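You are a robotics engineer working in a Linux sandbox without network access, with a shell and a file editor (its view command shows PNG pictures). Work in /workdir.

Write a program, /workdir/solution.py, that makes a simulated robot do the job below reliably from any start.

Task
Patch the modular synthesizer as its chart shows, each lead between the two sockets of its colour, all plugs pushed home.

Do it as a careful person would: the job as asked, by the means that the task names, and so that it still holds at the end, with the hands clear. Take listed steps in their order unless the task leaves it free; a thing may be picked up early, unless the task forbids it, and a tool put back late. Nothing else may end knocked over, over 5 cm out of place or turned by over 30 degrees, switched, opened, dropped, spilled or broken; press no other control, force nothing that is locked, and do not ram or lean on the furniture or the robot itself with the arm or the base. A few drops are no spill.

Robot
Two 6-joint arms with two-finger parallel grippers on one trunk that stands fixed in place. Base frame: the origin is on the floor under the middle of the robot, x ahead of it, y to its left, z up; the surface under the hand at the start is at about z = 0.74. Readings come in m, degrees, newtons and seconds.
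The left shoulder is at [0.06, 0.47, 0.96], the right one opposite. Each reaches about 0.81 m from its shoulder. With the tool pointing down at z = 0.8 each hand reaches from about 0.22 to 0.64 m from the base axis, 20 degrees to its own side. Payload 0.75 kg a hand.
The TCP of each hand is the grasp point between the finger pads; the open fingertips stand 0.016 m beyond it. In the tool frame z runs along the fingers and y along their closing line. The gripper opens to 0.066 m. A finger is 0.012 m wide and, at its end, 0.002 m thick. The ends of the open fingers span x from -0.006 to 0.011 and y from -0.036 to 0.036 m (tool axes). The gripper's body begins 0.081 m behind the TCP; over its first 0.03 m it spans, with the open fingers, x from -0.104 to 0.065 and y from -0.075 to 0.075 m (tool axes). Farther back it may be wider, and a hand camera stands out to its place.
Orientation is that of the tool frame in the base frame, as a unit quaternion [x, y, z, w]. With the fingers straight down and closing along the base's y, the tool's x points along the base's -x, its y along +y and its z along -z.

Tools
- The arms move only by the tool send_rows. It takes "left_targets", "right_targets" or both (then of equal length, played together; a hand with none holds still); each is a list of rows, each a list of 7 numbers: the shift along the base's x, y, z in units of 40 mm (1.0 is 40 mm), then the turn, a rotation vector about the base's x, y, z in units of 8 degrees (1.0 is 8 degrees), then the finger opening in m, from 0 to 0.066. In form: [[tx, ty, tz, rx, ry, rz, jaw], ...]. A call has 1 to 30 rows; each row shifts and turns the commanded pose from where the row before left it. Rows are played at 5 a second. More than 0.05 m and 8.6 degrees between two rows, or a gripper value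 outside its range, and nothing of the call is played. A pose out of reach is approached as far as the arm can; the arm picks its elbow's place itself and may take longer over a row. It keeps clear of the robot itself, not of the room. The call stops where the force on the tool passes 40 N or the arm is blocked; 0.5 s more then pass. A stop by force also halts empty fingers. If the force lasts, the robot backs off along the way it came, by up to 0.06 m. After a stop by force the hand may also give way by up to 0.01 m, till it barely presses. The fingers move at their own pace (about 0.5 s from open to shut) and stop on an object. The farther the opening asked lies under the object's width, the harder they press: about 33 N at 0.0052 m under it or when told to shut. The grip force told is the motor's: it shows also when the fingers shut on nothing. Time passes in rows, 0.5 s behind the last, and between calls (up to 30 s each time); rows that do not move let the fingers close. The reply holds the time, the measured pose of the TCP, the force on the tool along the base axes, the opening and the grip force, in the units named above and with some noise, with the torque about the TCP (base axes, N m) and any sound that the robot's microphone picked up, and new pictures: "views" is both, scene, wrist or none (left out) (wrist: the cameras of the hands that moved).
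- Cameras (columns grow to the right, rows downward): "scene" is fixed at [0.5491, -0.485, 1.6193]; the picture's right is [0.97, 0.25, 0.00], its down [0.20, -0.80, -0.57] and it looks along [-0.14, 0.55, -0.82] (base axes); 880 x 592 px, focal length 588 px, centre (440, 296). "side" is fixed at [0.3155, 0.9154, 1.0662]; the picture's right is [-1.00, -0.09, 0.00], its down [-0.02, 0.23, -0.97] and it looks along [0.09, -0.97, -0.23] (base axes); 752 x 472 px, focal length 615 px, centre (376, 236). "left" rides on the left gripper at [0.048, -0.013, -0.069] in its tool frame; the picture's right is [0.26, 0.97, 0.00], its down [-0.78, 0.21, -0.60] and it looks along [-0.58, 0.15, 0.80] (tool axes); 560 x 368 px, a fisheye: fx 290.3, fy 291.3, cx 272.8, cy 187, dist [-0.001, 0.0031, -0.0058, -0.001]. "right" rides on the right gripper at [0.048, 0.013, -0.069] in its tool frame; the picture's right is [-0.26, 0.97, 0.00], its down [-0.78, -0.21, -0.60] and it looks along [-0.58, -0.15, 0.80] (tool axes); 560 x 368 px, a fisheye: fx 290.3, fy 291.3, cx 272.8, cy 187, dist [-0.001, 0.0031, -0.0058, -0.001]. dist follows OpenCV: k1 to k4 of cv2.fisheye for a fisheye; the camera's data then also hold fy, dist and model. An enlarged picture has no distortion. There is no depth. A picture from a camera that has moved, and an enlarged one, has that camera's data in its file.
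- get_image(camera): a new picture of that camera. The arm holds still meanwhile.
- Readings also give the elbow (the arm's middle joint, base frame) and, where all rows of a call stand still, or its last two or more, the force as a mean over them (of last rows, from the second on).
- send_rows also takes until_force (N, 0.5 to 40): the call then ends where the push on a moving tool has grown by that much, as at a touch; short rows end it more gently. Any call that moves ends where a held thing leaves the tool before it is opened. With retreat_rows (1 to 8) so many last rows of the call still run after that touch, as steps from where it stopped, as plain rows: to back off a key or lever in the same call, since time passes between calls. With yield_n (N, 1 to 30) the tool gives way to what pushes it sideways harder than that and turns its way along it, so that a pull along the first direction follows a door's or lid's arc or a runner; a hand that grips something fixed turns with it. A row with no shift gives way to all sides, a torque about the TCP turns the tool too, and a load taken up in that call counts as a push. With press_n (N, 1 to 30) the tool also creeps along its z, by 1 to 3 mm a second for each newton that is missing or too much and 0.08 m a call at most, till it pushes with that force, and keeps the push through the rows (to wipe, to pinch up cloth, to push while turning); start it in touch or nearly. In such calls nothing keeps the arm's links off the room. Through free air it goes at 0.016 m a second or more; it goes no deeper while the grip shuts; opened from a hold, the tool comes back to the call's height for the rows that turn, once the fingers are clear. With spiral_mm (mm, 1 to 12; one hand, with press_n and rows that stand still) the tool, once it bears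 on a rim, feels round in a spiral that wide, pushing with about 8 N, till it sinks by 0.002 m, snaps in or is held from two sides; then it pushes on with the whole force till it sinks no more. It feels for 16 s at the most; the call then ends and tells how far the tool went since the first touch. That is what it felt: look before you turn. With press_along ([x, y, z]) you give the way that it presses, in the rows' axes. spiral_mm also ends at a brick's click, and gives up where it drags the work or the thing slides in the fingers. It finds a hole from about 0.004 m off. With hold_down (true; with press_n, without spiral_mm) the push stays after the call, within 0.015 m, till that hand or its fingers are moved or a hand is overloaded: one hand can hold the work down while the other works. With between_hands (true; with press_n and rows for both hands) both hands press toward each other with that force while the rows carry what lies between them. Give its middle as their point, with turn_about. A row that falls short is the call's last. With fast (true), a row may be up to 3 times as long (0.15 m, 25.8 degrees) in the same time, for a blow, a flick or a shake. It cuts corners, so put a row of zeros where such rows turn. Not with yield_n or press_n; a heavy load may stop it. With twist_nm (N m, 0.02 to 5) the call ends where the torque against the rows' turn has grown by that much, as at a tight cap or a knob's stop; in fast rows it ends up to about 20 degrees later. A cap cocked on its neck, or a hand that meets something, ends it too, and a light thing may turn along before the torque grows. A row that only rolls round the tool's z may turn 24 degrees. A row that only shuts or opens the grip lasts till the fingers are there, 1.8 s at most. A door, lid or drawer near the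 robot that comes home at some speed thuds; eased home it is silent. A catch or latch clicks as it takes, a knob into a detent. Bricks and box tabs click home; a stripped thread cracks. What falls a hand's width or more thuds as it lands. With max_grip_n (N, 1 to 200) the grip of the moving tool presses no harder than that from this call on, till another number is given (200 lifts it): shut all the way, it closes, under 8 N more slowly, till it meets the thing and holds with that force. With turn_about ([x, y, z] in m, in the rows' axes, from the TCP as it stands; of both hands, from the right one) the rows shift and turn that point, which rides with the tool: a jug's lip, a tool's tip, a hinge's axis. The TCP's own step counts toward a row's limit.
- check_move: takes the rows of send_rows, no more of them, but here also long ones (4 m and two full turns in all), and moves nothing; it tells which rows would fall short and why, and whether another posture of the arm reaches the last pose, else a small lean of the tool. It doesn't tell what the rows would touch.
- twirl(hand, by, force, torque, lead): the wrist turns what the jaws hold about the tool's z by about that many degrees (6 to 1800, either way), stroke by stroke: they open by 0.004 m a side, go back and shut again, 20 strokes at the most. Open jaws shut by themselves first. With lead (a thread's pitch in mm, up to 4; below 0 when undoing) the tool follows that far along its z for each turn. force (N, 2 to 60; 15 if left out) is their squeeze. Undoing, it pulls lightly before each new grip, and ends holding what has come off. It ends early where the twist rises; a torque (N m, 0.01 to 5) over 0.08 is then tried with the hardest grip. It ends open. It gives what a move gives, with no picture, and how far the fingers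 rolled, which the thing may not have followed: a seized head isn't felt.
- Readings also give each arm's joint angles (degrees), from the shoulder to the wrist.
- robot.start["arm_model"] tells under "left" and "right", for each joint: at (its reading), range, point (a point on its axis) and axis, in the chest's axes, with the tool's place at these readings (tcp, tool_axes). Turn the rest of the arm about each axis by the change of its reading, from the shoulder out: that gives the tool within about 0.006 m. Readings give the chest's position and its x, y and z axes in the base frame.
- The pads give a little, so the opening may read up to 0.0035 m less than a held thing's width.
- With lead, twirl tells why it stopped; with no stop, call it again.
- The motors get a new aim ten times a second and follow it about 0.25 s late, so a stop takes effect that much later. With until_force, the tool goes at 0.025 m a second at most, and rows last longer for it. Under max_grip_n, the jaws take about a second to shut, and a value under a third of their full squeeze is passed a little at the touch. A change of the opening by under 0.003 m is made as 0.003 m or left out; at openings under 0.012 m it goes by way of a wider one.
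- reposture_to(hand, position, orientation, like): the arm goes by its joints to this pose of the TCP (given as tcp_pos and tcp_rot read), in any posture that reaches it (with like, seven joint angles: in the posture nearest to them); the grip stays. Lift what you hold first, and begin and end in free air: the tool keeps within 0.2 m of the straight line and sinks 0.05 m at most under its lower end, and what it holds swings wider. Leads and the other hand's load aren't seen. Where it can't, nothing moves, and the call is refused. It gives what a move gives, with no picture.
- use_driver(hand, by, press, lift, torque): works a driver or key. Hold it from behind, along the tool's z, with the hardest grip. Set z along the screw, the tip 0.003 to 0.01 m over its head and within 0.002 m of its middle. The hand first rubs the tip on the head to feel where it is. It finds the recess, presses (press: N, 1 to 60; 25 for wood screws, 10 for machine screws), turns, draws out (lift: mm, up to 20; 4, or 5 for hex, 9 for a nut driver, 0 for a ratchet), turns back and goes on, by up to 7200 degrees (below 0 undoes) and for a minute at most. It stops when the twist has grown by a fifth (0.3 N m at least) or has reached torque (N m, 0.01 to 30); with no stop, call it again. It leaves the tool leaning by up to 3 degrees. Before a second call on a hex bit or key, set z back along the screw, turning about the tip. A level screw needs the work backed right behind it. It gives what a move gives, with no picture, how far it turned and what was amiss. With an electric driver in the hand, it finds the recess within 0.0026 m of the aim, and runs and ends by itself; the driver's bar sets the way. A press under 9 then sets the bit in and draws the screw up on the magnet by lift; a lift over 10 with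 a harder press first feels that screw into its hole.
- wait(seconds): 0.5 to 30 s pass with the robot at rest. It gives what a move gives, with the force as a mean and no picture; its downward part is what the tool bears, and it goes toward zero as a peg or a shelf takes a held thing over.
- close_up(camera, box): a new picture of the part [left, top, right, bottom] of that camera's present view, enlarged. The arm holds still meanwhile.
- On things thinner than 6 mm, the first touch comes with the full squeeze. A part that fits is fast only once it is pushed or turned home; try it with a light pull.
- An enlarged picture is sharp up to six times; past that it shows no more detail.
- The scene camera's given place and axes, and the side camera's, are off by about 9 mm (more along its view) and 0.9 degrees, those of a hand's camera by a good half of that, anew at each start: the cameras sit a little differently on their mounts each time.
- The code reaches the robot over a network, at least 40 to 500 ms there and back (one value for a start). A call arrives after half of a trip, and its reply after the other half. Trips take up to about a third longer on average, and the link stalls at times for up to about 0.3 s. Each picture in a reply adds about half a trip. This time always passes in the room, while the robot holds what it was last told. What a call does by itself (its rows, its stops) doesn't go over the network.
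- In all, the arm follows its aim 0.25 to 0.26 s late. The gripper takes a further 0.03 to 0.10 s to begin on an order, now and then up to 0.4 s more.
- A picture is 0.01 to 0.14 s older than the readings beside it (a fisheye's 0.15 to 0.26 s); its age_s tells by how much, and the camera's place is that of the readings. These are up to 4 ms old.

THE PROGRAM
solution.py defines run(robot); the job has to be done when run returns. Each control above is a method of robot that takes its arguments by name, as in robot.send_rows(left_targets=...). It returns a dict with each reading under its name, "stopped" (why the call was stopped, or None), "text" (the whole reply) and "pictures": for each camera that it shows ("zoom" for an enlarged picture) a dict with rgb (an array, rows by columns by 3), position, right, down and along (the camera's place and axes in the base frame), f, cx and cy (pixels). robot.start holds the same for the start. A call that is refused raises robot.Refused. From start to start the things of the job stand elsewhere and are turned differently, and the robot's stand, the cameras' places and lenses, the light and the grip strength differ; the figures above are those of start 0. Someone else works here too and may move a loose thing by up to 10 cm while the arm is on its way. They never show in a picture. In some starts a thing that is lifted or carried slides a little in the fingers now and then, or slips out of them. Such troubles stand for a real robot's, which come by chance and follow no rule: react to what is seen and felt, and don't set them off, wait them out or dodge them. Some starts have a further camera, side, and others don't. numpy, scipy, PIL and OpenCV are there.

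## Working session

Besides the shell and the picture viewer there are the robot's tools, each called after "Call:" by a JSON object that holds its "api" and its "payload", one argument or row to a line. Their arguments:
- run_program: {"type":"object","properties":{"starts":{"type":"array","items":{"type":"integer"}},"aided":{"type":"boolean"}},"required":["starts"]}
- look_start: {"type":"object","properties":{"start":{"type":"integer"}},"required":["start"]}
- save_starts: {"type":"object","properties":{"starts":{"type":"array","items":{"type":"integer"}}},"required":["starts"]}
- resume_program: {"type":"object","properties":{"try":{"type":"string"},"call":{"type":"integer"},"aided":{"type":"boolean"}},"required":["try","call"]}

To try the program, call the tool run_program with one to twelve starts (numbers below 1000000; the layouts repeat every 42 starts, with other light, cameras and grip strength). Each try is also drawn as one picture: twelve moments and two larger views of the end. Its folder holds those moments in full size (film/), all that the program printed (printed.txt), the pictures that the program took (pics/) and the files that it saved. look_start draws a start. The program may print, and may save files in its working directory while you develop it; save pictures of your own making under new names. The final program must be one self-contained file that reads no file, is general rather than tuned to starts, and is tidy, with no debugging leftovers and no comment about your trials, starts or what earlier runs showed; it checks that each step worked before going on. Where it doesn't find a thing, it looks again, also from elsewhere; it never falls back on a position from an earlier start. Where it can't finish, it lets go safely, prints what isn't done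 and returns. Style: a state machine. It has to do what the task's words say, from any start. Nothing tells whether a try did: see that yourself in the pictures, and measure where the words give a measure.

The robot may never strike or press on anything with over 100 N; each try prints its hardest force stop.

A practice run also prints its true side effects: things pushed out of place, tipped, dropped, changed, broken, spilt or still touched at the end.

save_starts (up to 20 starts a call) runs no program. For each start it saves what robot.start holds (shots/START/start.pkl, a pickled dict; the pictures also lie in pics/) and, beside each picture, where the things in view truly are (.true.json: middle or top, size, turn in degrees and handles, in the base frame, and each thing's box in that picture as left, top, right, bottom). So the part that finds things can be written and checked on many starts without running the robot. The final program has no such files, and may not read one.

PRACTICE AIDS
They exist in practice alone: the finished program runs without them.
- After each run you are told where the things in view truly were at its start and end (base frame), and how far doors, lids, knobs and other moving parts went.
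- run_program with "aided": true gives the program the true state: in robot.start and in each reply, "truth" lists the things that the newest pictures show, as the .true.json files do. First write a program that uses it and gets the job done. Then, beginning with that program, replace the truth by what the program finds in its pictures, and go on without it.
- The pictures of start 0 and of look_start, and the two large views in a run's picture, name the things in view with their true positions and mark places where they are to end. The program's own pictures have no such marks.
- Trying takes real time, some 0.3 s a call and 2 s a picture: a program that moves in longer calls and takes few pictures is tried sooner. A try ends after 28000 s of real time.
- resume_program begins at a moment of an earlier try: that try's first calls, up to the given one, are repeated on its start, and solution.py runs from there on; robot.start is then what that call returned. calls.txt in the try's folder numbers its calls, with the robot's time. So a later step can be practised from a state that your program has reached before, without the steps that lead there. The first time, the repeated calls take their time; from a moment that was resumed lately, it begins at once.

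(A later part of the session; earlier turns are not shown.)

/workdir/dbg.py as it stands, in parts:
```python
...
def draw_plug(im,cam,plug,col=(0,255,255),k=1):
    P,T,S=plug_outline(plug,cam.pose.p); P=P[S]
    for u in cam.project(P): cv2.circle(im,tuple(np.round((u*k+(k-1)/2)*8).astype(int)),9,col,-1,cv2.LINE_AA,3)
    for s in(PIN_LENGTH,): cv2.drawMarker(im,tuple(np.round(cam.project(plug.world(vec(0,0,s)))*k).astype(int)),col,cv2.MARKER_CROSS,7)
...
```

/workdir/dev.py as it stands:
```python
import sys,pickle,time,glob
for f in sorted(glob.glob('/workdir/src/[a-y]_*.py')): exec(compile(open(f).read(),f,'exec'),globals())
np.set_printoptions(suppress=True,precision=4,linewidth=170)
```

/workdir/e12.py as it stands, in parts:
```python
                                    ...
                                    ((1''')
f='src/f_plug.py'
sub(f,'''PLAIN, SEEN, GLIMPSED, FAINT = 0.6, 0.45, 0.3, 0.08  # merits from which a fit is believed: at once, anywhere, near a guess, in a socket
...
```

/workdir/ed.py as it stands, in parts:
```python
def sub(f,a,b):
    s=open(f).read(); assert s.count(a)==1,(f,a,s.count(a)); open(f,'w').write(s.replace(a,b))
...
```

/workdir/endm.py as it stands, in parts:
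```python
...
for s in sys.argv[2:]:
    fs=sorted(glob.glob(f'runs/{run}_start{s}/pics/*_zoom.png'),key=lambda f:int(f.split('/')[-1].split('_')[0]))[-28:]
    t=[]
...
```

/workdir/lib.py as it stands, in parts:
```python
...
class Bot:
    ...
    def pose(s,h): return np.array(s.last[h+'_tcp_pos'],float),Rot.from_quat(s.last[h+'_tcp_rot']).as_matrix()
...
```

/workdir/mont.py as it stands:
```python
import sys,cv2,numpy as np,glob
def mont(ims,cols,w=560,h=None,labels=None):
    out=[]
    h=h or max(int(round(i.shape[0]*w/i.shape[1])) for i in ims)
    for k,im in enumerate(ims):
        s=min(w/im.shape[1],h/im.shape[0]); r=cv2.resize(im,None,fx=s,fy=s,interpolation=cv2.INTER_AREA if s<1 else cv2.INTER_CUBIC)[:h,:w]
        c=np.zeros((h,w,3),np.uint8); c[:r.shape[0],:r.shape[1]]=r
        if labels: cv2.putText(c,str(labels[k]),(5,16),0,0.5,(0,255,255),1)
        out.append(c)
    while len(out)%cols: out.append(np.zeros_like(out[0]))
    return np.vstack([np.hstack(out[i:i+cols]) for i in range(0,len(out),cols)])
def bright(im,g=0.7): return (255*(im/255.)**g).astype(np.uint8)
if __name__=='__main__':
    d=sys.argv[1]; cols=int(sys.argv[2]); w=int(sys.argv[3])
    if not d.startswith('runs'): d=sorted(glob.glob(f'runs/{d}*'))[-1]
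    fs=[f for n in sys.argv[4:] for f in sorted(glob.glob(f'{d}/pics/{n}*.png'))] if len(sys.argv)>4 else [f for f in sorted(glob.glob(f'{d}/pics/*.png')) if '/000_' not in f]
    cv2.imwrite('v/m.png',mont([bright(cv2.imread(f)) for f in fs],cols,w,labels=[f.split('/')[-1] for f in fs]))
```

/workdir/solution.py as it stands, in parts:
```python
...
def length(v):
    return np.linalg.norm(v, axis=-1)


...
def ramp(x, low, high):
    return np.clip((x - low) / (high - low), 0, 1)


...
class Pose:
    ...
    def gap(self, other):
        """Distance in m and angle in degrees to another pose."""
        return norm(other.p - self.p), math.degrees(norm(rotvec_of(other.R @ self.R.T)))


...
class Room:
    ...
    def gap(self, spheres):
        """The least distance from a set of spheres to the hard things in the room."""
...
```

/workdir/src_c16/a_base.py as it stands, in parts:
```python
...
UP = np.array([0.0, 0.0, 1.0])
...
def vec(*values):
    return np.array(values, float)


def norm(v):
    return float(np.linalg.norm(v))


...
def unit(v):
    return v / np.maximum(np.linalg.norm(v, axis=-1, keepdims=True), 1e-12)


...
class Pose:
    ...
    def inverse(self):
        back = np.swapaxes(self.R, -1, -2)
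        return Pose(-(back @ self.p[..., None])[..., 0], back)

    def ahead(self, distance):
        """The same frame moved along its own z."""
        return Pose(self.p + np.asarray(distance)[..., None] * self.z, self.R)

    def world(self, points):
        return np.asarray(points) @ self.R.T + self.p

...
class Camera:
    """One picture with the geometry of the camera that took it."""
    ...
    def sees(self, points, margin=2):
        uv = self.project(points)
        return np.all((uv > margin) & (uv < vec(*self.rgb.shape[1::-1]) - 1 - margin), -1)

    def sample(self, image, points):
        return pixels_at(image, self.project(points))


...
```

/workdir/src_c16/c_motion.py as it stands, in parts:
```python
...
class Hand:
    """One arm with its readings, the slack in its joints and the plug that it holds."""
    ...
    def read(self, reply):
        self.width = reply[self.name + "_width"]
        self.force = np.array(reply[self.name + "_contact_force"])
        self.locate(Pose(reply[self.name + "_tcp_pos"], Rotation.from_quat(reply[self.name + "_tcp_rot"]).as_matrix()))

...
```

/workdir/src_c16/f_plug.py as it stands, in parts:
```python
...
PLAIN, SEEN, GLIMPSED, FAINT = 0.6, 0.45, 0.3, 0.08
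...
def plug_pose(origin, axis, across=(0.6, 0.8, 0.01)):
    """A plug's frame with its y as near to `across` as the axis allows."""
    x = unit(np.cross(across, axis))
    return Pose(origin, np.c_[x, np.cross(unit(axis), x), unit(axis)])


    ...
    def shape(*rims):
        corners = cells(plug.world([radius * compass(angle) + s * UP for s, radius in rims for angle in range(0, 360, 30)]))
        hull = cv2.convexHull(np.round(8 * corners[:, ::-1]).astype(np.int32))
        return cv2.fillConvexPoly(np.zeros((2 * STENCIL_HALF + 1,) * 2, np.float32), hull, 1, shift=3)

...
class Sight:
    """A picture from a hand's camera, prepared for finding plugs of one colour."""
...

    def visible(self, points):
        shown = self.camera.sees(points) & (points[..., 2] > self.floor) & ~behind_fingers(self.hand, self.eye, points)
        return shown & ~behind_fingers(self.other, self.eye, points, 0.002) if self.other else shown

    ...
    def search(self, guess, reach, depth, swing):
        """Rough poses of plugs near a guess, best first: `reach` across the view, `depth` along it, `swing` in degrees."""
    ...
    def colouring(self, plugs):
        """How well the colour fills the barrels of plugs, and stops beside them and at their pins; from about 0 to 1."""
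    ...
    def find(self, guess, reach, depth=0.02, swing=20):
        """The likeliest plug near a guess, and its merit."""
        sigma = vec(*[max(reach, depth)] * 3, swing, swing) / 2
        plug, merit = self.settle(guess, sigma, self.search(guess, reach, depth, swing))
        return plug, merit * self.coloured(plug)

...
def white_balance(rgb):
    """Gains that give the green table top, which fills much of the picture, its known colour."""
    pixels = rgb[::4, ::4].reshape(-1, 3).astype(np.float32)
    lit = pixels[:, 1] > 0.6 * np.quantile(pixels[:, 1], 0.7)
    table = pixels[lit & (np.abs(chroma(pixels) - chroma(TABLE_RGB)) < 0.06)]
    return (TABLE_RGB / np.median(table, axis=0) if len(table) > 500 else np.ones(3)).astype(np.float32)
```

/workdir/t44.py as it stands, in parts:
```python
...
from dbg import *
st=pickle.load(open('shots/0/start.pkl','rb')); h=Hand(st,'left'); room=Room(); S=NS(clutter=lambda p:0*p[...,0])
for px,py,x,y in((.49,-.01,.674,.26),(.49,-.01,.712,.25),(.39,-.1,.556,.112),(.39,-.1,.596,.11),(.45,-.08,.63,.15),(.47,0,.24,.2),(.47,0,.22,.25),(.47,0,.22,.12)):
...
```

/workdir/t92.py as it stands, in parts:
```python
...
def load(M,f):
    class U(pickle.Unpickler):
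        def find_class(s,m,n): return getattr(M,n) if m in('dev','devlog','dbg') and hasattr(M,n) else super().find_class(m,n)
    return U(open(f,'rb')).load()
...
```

View /workdir/v/m.png

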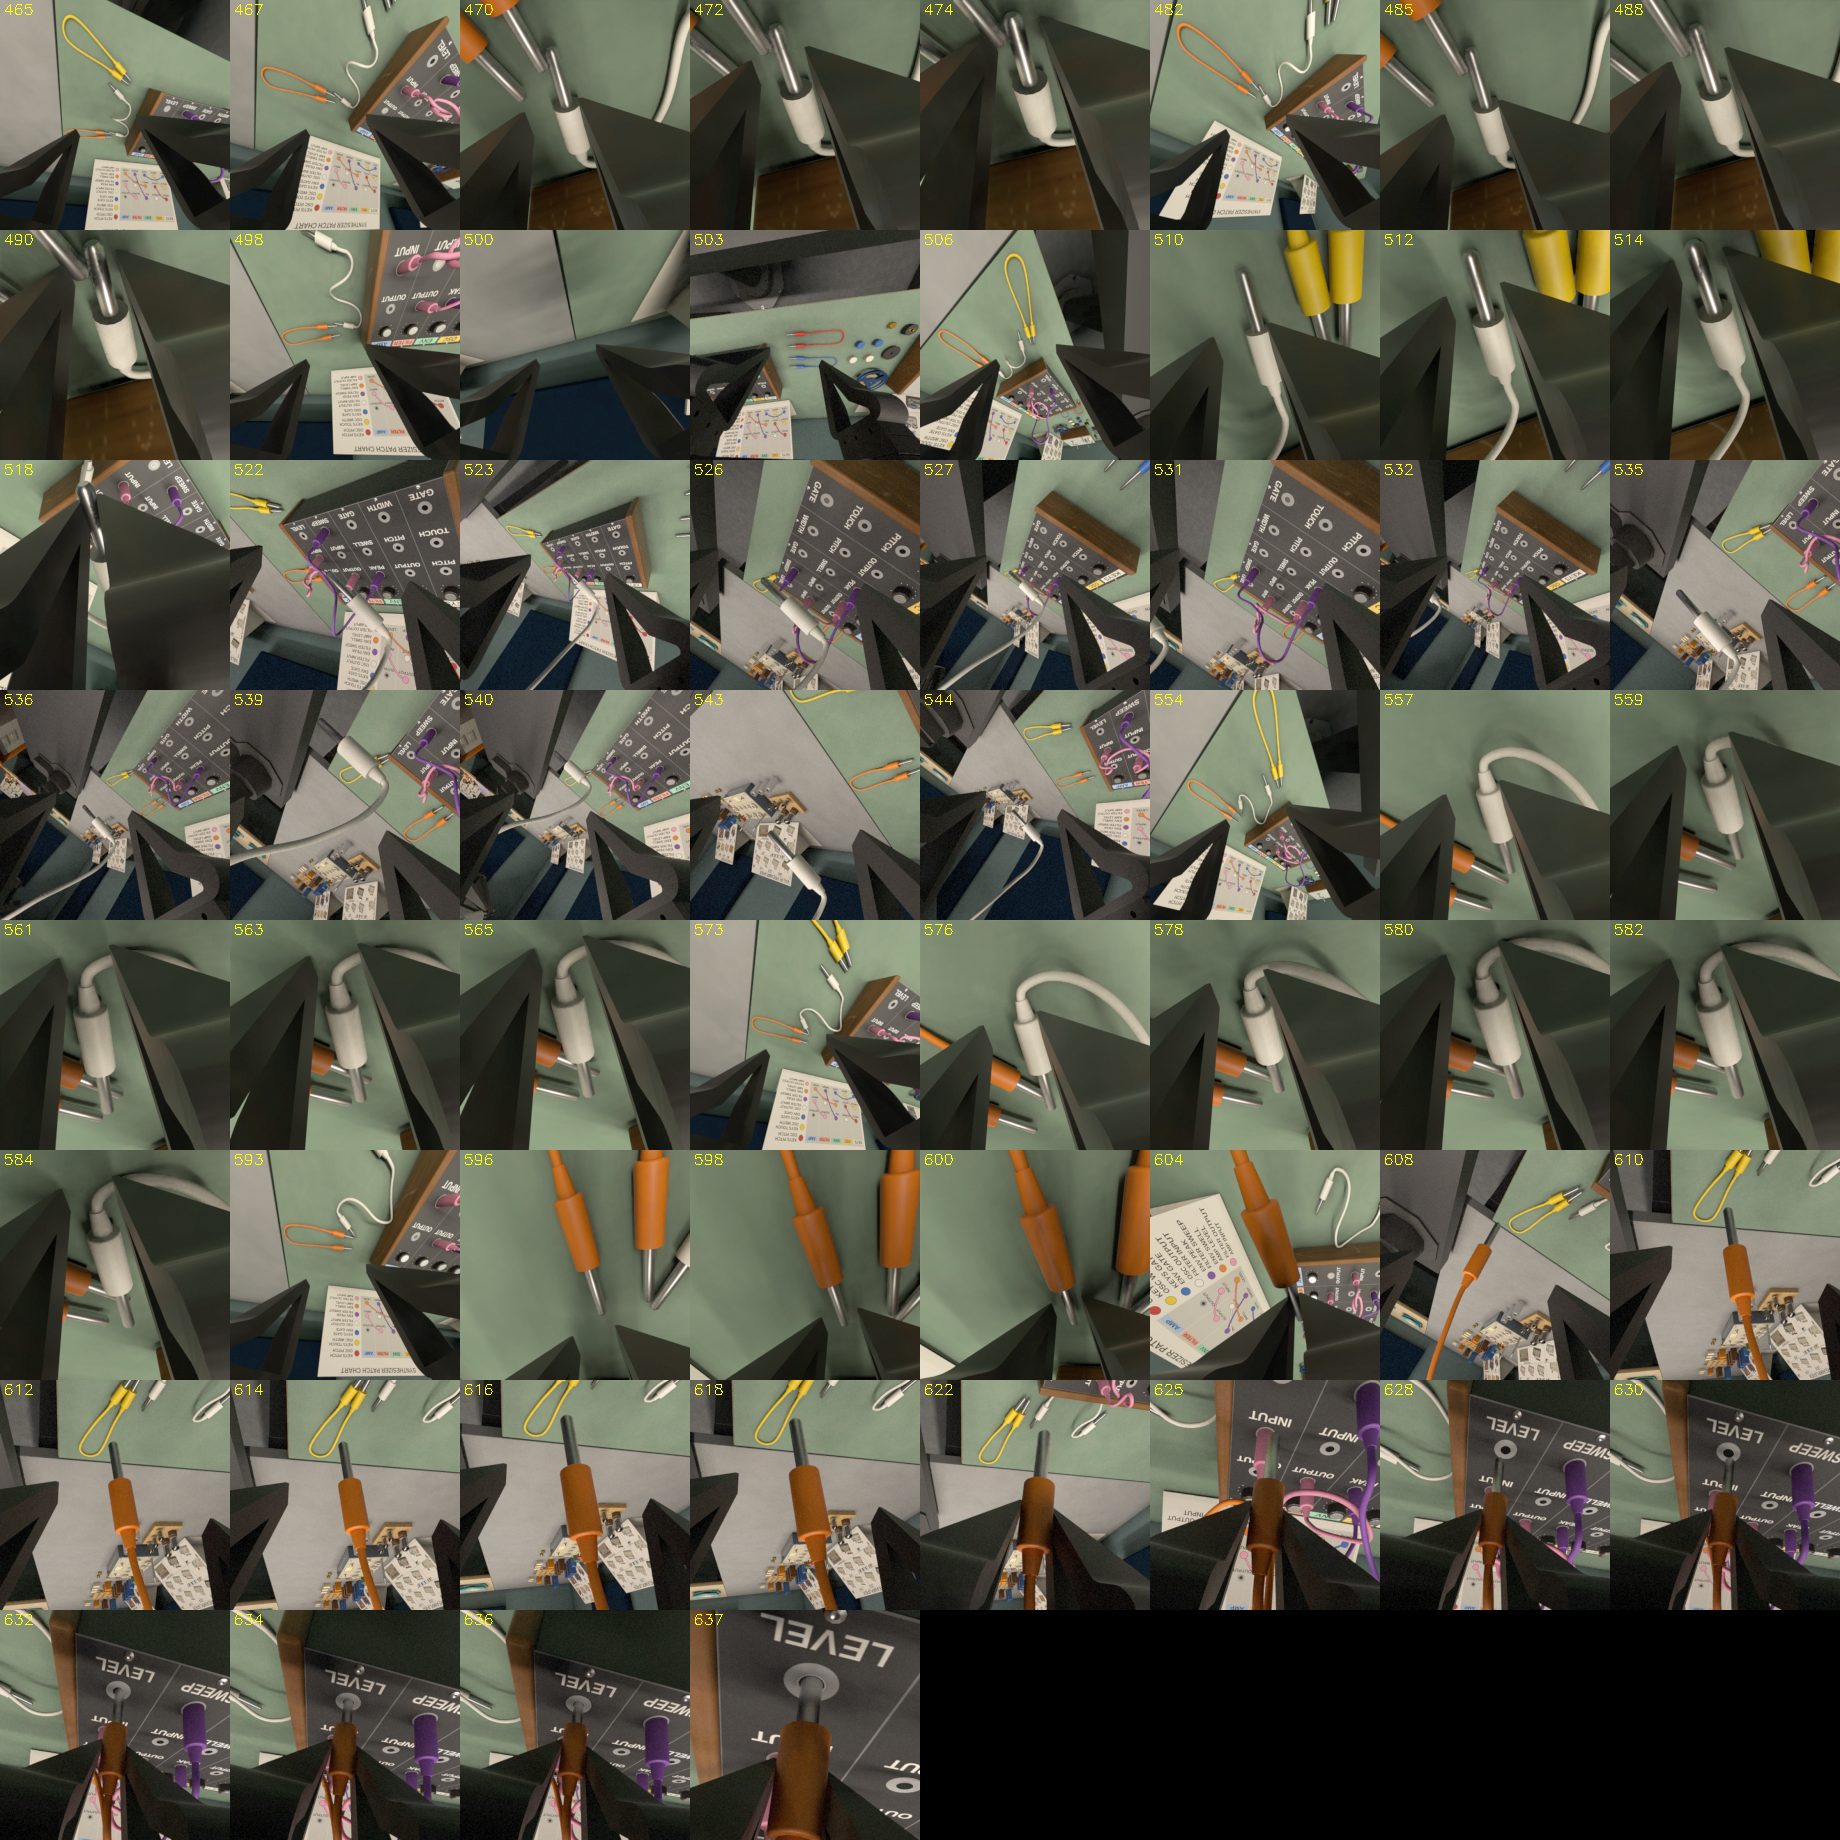

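```bash
cd /workdir && cat > t93.py <<'EOF'
import glob,re,numpy as np
rows=[]
for f in sorted(glob.glob('runs/04[0-6]*/notes.txt')):
    L=open(f).read().splitlines()
    for k,l in enumerate(L):
        m=re.search(r'(\d+) hanging off by \[(.*?)\] \[(.*?)\] (\S+)',l)
        if m:
            d,z=(np.array(m[i].split(),float) for i in(2,3)); nxt=next((x for x in L[k+1:] if x[0]!=' '),'')
            rows.append((f[5:-10],m[1],np.linalg.norm(d),np.degrees(np.arccos(min(1,-z[2]))),float(m[4]),nxt[:70]))
print(len(rows),'off',np.quantile([r[2] for r in rows],[.5,.9,.97]),'slant',np.quantile([r[3] for r in rows],[.5,.9,.97]),'merit',np.quantile([r[4] for r in rows],[.03,.1,.5]))
for r in rows:
    if r[2]>50 or r[3]>24 or r[4]<0.6 or '!!' in r[5]: print('%s %s off %.0f slant %.0f merit %.2f %s'%r)
EOF
python3 t93.py; cat dbg.py | head -40
```

```text
206 off [20.8740287  44.87452051 99.10365381] slant [ 0.         18.19487234 25.63984012] merit [0.1935 0.695  1.04  ]
040_start60 287 off 24 slant 26 merit 0.92 833 catch yellow t=1652 real=1730
041_start60 220 off 31 slant 23 merit 1.15 !! 645 catch: the left hand missed the barrel
041_start60 229 off 15 slant 20 merit 0.95 !! 665 catch: the left hand missed the barrel
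041_start60 237 off 26 slant 14 merit 1.12 !! 686 catch: the left hand missed the barrel
041_start60 245 off 15 slant 22 merit 1.12 !! 709 catch: the left hand missed the barrel
041_start60 254 off 14 slant 22 merit 1.03 !! 734 catch: the left hand missed the barrel
041_start60 264 off 7 slant 22 merit 1.04 !! 757 catch: the left hand missed the barrel
041_start60 273 off 7 slant 22 merit 1.05 !! 778 catch: the left hand missed the barrel
042_start60 221 off 62 slant 31 merit 0.63 !! 650 catch: the left hand does not get at the barrel
042_start60 222 off 59 slant 20 merit 1.00 !! 650 catch: the left hand does not get at the barrel
042_start60 223 off 32 slant 26 merit 0.97 !! 650 catch: the left hand does not get at the barrel
042_start60 231 off 28 slant 18 merit 1.14 !! 669 catch: the left hand does not get at the barrel
042_start60 239 off 34 slant 18 merit 0.97 !! 689 catch: the left hand does not get at the barrel
042_start60 247 off 36 slant 20 merit 1.16 !! 718 catch: the left hand does not get at the barrel
042_start60 260 off 45 slant 20 merit 0.78 !! 741 catch: the left hand does not get at the barrel
042_start60 270 off 45 slant 23 merit 0.73 !! 759 catch: the left hand does not get at the barrel
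042_start60 278 off 47 slant 24 merit 1.08 !! 782 catch: the left hand missed the barrel
043_start60 221 off 73 slant 24 merit 0.18 !! 631 catch: the hanging plug cannot be seen
043_start60 224 off 14 slant 14 merit 0.16 !! 637 catch: the hanging plug cannot be seen
043_start60 227 off 208 slant 36 merit 0.66 !! 654 catch: the right hand did not arrive
043_start60 229 off 203 slant 40 merit 0.57 !! 654 catch: the right hand did not arrive
044_start66 65 off 33 slant 8 merit 0.84 !! 205 catch: the plug sits askew in the fingers
044_start71 211 off 30 slant 0 merit 1.06 !! 623 catch: the left hand does not get at the barrel
044_start85 221 off 31 slant 0 merit 1.31 !! 632 catch: the right hand does not get at the barrel
044_start86 19 off 7 slant 0 merit 0.69 !! 68 catch: the hanging plug is out of sight
044_start86 22 off 14 slant 0 merit 0.61 !! 85 catch: the right hand missed the barrel
044_start86 30 off 49 slant 8 merit 0.53 !! 96 catch: the hanging plug is out of sight
044_start86 73 off 22 slant 0 merit 0.33 !! 210 catch: the hanging plug cannot be seen
044_start86 76 off 8 slant 0 merit 0.45 229 insert white t=536 real=780
046_start106 173 off 16 slant 0 merit 0.99 !! 500 catch: the left hand does not get at the barrel
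046_start106 181 off 3 slant 0 merit 1.04 !! 519 catch: the left hand does not get at the barrel
046_start89 212 off 51 slant 0 merit 1.30 628 insert blue t=1475 real=3228
046_start89 287 off 75 slant 11 merit 0.00 !! 782 catch: the hanging plug cannot be seen
046_start89 290 off 166 slant 11 merit 0.52 !! 792 catch: the plug does not hang where it can be caught
046_start89 292 off 102 slant 16 merit 1.00 !! 792 catch: the plug does not hang where it can be caught
046_start89 295 off 60 slant 8 merit 0.00 !! 798 catch: the hanging plug cannot be seen
046_start89 298 off 51 slant 31 merit 0.00 !! 804 catch: the hanging plug cannot be seen
046_start89 306 off 160 slant 8 merit 0.79 !! 835 catch: the plug does not hang where it can be caught
046_start89 308 off 84 slant 0 merit 1.01 !! 835 catch: the plug does not hang where it can be caught
046_start89 311 off 47 slant 26 merit 0.00 !! 841 catch: the hanging plug cannot be seen
046_start89 314 off 47 slant 18 merit 0.00 !! 847 catch: the hanging plug cannot be seen
046_start89 317 off 155 slant 8 merit 1.19 !! 856 catch: the plug does not hang where it can be caught
046_start89 318 off 78 slant 8 merit 1.06 !! 856 catch: the plug does not hang where it can be caught
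046_start89 326 off 151 slant 16 merit 0.27 !! 883 catch: the hanging plug cannot be seen
from dev import *
from mont import mont,bright
from types import SimpleNamespace as NS
def draw_plug(im,cam,plug,col=(0,255,255),k=1):
    P,T,S=plug_outline(plug,cam.pose.p); P=P[S]
    for u in cam.project(P): cv2.circle(im,tuple(np.round((u*k+(k-1)/2)*8).astype(int)),9,col,-1,cv2.LINE_AA,3)
    for s in(PIN_LENGTH,): cv2.drawMarker(im,tuple(np.round(cam.project(plug.world(vec(0,0,s)))*k).astype(int)),col,cv2.MARKER_CROSS,7)
def fake_hand(last,n,shift=np.zeros(3)):
    return NS(name=n,pose=Pose(last[n+'_tcp_pos'],Rotation.from_quat(last[n+'_tcp_rot']).as_matrix()),width=last[n+'_width'],gains=np.ones(3,np.float32))
```

```bash
cd /workdir && cat > t94.py <<'EOF'
import json,glob
from dbg import *
d='runs/047_start30/pics'
def pic(n):
    j=json.load(open(f'{d}/{n}_zoom.json')); j['rgb']=cv2.imread(f'{d}/{n}_zoom.png')[:,:,::-1]; return Camera(j)
st=pickle.load(open('shots/0/start.pkl','rb')); H=Hand(st,'left')
first=sorted(glob.glob(d+'/*_zoom.png'))[0].split('/')[-1][:3]; H.gains=white_balance(pic(first).rgb); print(H.gains)
tiles=[]
for n in (393,398,404,434,440,444,449,455,523,527,532,536,540,544,397):
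    cam=pic(n); H.pose=cam.pose@H.mount.inverse(); H.width=0.066; t=time.time()
    ray=cam.pose.R@unit(np.r_[(vec(*cam.rgb.shape[1::-1])/2-cam.centre)/cam.focal,1]); middle=cam.pose.p+0.19*ray
    s=Sight(cam,H,'white',None,middle[2]-0.12); view=ray; across=unit(np.cross(view,np.cross(-UP,view)))
    fits=[s.find(plug_pose(middle,across+k*view).ahead(0.015),0.14,0.12,120) for k in(0,0.8,-0.8)]
    p,m=max(fits,key=lambda f:f[1]); print(n,cam.rgb.shape,[f'{f[1]:.2f}' for f in fits],p.p*1e3,p.z,f'dist {norm(p.p-cam.pose.p):.3f} {time.time()-t:.1f}s')
    im=bright(cam.rgb[:,:,::-1]).copy(); draw_plug(im,cam,p,(0,255,255) if m>SEEN else (0,0,255)); cv2.putText(im,f'{n} {m:.2f}',(5,20),0,0.7,(0,255,255),2); tiles.append(cv2.resize(im,(380,380),interpolation=cv2.INTER_AREA))
cv2.imwrite('v/m.png',np.vstack([np.hstack(tiles[i:i+5]) for i in range(0,15,5)]))
EOF
python3 t94.py
```

```text
[1.0926 1.1382 1.1789]
393 (560, 560, 3) ['0.46', '0.60', '0.44'] [ 441.0448   62.746  1079.6731] [ 0.6165 -0.6098 -0.498 ] dist 0.287 24.1s
398 (560, 560, 3) ['0.50', '0.50', '0.49'] [ 461.6884   47.1767 1073.8173] [ 0.5712 -0.544  -0.6147] dist 0.314 23.7s
404 (560, 560, 3) ['0.39', '0.49', '0.48'] [387.8208  31.6469 987.6893] [-0.2707 -0.6385 -0.7204] dist 0.294 24.4s
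434 (560, 560, 3) ['0.62', '0.54', '0.66'] [321.0931  72.5609 928.6742] [ 0.2778  0.8805 -0.3842] dist 0.230 24.5s
440 (560, 560, 3) ['0.29', '0.52', '0.50'] [ 388.0024   45.4404 1019.6813] [-0.2236 -0.7359 -0.6391] dist 0.285 24.6s
444 (560, 560, 3) ['0.66', '0.59', '0.66'] [311.2776 235.0063 866.2237] [ 0.0127  0.9119 -0.4103] dist 0.216 24.7s
449 (560, 560, 3) ['0.53', '0.58', '0.45'] [ 408.7819  146.8108 1114.4783] [ 0.6838 -0.6175 -0.3887] dist 0.236 24.1s
455 (560, 560, 3) ['0.70', '0.65', '0.72'] [ 403.1104  -89.6727 1093.0895] [ 0.475   0.8637 -0.1687] dist 0.239 23.7s
523 (560, 560, 3) ['0.56', '0.51', '0.59'] [ 382.1504  200.3541 1047.0555] [-0.2222  0.972   0.0767] dist 0.165 22.7s
527 (560, 560, 3) ['0.61', '0.56', '0.64'] [519.3758 214.3173 861.8284] [0.0117 0.9933 0.1154] dist 0.244 23.0s
532 (560, 560, 3) ['0.58', '0.58', '0.63'] [519.5927 214.5307 862.0176] [0.0185 0.9941 0.107 ] dist 0.244 23.0s
536 (560, 560, 3) ['0.60', '0.50', '0.48'] [ 350.4612   78.5057 1105.8219] [-0.9076 -0.1968 -0.3709] dist 0.180 23.4s
540 (560, 560, 3) ['0.68', '0.84', '0.83'] [ 325.0367  117.711  1043.5652] [-0.9296 -0.1109 -0.3515] dist 0.184 22.9s
544 (560, 560, 3) ['0.63', '0.53', '0.53'] [ 349.2586  -73.9799 1107.5304] [-0.8429 -0.3448 -0.413 ] dist 0.192 22.5s
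397 (560, 560, 3) ['0.30', '0.44', '0.29'] [ 322.2176  -95.9442 1057.4107] [-0.1319 -0.511  -0.8494] dist 0.354 23.2s
```

View /workdir/v/m.png

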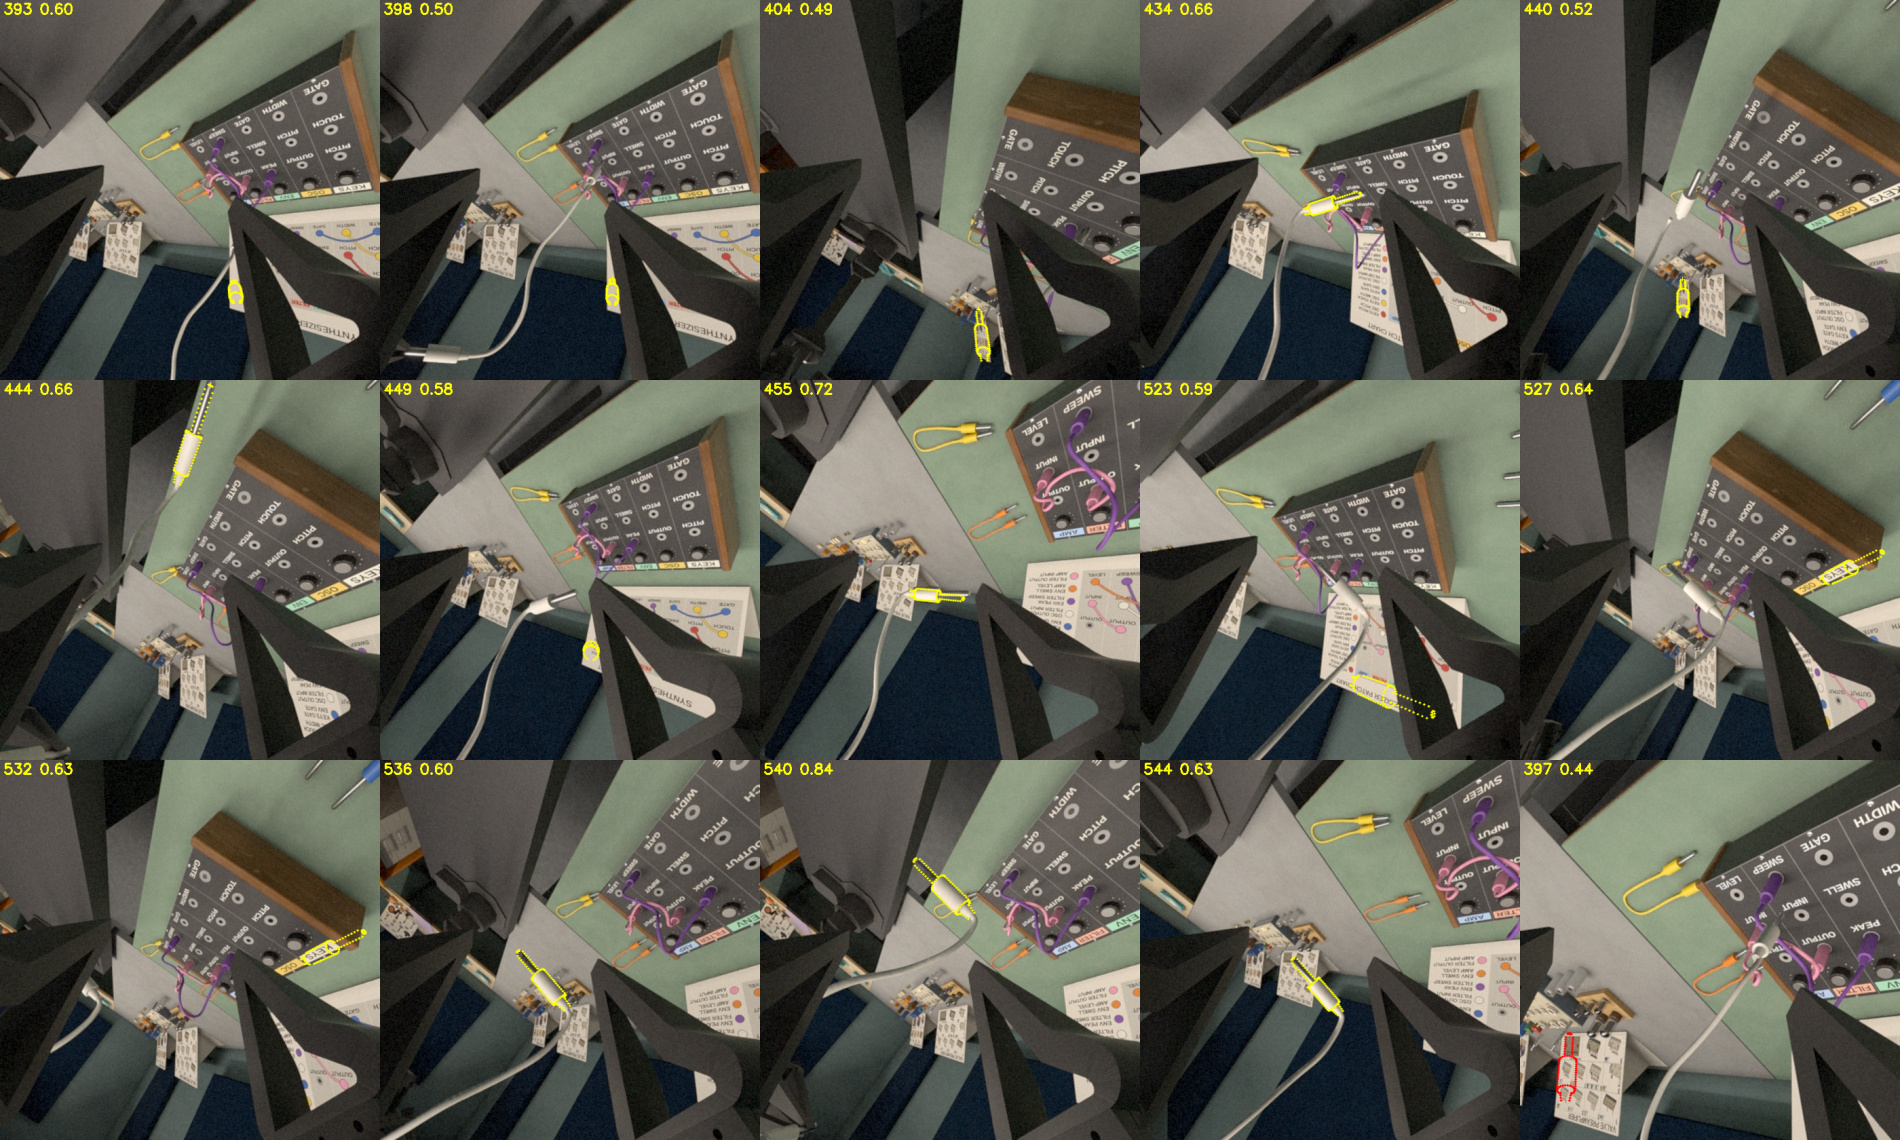

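```bash
cd /workdir && cmp solution.py final_v1.py
cat > t95.py <<'EOF'
import json,glob
from dbg import *
d='runs/047_start30/pics'
def pic(n):
    j=json.load(open(f'{d}/{n}_zoom.json')); j['rgb']=cv2.imread(f'{d}/{n}_zoom.png')[:,:,::-1]; return Camera(j)
tiles=[]
for a,b in((393,398),(440,444),(527,532),(536,540)):
    A,B=pic(a),pic(b); print(A.pose.gap(B.pose),A.centre,B.centre,A.focal,B.focal)
    x,y=(cv2.GaussianBlur(np.sqrt(c.rgb.astype(np.float32)+6),(0,0),1.2) for c in(A,B))
    df=length(x-y); print(np.quantile(df,[.5,.9,.97,.99]))
    tiles.append(np.vstack([bright(B.rgb[:,:,::-1]),np.repeat((255*ramp(df,0,2.5)).astype(np.uint8)[...,None],3,2)]))
cv2.imwrite('v/m.png',cv2.resize(np.hstack(tiles),None,fx=.8,fy=.8,interpolation=cv2.INTER_AREA))
EOF
python3 t95.py
```

```text
(0.002211334438749578, 0.3231184972091068) [258.6 319.9] [253.1 324.7] [311.5 311.5] [312.2 312.2]
[ 0.3772  2.6952  7.1253 12.0927]
(0.0009055385138137584, 0.07919783554271836) [252.1 313.3] [253.2 315.1] [301.2 301.2] [302.6 302.6]
[0.3432 1.5712 3.7633 6.2275]
(0.0008062257748298763, 0.04069136634069466) [263.  306.2] [265.1 307. ] [299.7 299.7] [299.9 299.9]
[0.498  1.4914 3.5347 6.9777]
(0.0017029386365927004, 0.2702871357950298) [237.  321.1] [232.6 323.3] [297.1 297.1] [298.7 298.7]
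[0.8786 2.8457 6.016  8.4859]
```

View /workdir/v/m.png

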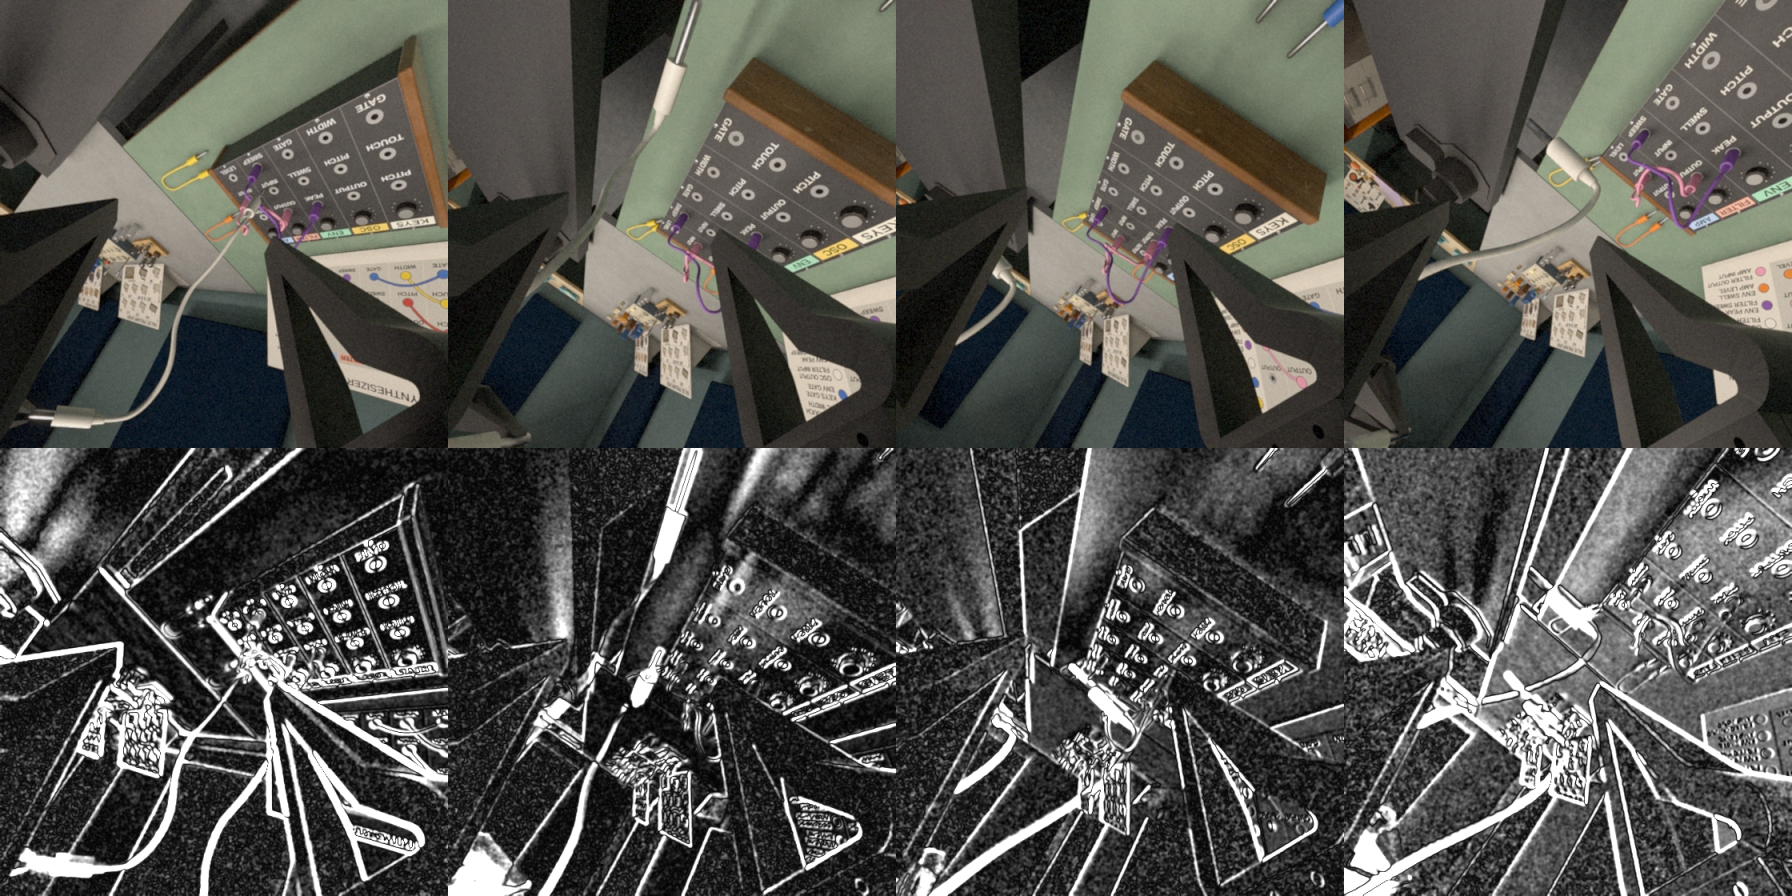

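```bash
cd /workdir && cat > e13.py <<'EOF'
from ed import *
sub('src/f_plug.py','''    def visible(self, points):
''','''    def heed_moved(self, earlier):
        """Heed only what has changed since an earlier picture from the same place."""
        pixels = np.dstack(np.indices(self.like.shape)[::-1])
        points = self.camera.pose.world(0.4 * np.dstack([(pixels - self.camera.centre) / self.camera.focal, 1 + 0 * self.like]))
        then, now = (np.sqrt(cv2.GaussianBlur(rgb.astype(np.float32), (0, 0), 1.2) + 6)
                     for rgb in (earlier.sample(earlier.rgb, points), self.camera.rgb))
        then, box = then * np.median(now / then), np.ones((5, 5))
        change = length(now - np.clip(now, cv2.erode(then, box), cv2.dilate(then, box))) * earlier.sees(points)
        self.like = (0.5 + 0.5 * self.like) * ramp(cv2.dilate(change, np.ones((3, 3))), 0.6, 1.6)

    def visible(self, points):
''')
EOF
python3 e13.py; cat > t96.py <<'EOF'
import json,glob
from dbg import *
d='runs/047_start30/pics'
def pic(n):
    j=json.load(open(f'{d}/{n}_zoom.json')); j['rgb']=cv2.imread(f'{d}/{n}_zoom.png')[:,:,::-1]; return Camera(j)
st=pickle.load(open('shots/0/start.pkl','rb')); H=Hand(st,'left'); H.gains=vec(1.09,1.14,1.18).astype(np.float32)
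tiles=[]
for a,n in((393,398),(444,440),(440,444),(532,527),(540,536),(536,540))[int(sys.argv[1])::2]:
    cam=pic(n); H.pose=cam.pose@H.mount.inverse(); H.width=0.066; t=time.time()
    ray=cam.pose.R@unit(np.r_[(vec(*cam.rgb.shape[1::-1])/2-cam.centre)/cam.focal,1]); middle=cam.pose.p+0.22*ray
    s=Sight(cam,H,'white',None,middle[2]-0.12); s.heed_moved(pic(a)); view=ray; across=unit(np.cross(view,np.cross(-UP,view)))
    fits=[s.find(plug_pose(middle,across+k*view).ahead(0.015),0.15,0.11,120) for k in(0,0.9)]
    p,m=max(fits,key=lambda f:f[1]); print(n,s.like.dtype,[f'{f[1]:.2f}' for f in fits],p.p*1e3,p.z,f'col {s.colouring(p):.2f} dist {norm(p.p-cam.pose.p):.3f} {time.time()-t:.1f}s')
    im=bright(cam.rgb[:,:,::-1]).copy(); draw_plug(im,cam,p,(0,255,255) if m>SEEN else (0,0,255)); cv2.putText(im,f'{n} {m:.2f}',(5,20),0,0.7,(0,255,255),2)
    tiles.append(cv2.resize(np.vstack([im,np.repeat((255*s.like).astype(np.uint8)[...,None],3,2)]),(300,600),interpolation=cv2.INTER_AREA))
cv2.imwrite(f'v/h{sys.argv[1]}.png',np.hstack(tiles))
EOF
python3 t96.py 0 & python3 t96.py 1; wait; python3 -c "
import cv2,numpy as np; cv2.imwrite('/workdir/v/m.png',np.hstack([cv2.imread(f'/workdir/v/h{k}.png') for k in(0,1)]))"
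```

```text
398 float32 ['0.28', '0.38'] [ 336.9982   38.7015 1130.5184] [ 0.5654 -0.8008 -0.1976] col 0.02 dist 0.229 13.8s
444 float32 ['0.66', '0.58'] [308.0549 231.3075 859.4887] [-0.0457  0.9049 -0.4232] col 0.73 dist 0.224 13.6s
536 float32 ['0.64', '0.63'] [ 349.9268   79.2699 1106.5435] [-0.9395 -0.1256 -0.3186] col 0.53 dist 0.179 13.7s
440 float32 ['0.46', '0.41'] [344.6212 156.3706 949.9389] [ 0.1152  0.8926 -0.4359] col 0.73 dist 0.201 14.5s
527 float32 ['0.51', '0.49'] [389.8016 175.4509 945.1824] [-0.9499 -0.2164 -0.2255] col 0.87 dist 0.196 14.0s
540 float32 ['0.73', '0.78'] [ 325.471   116.5155 1042.7052] [-0.8685 -0.2285 -0.4398] col 0.79 dist 0.185 13.9s
```

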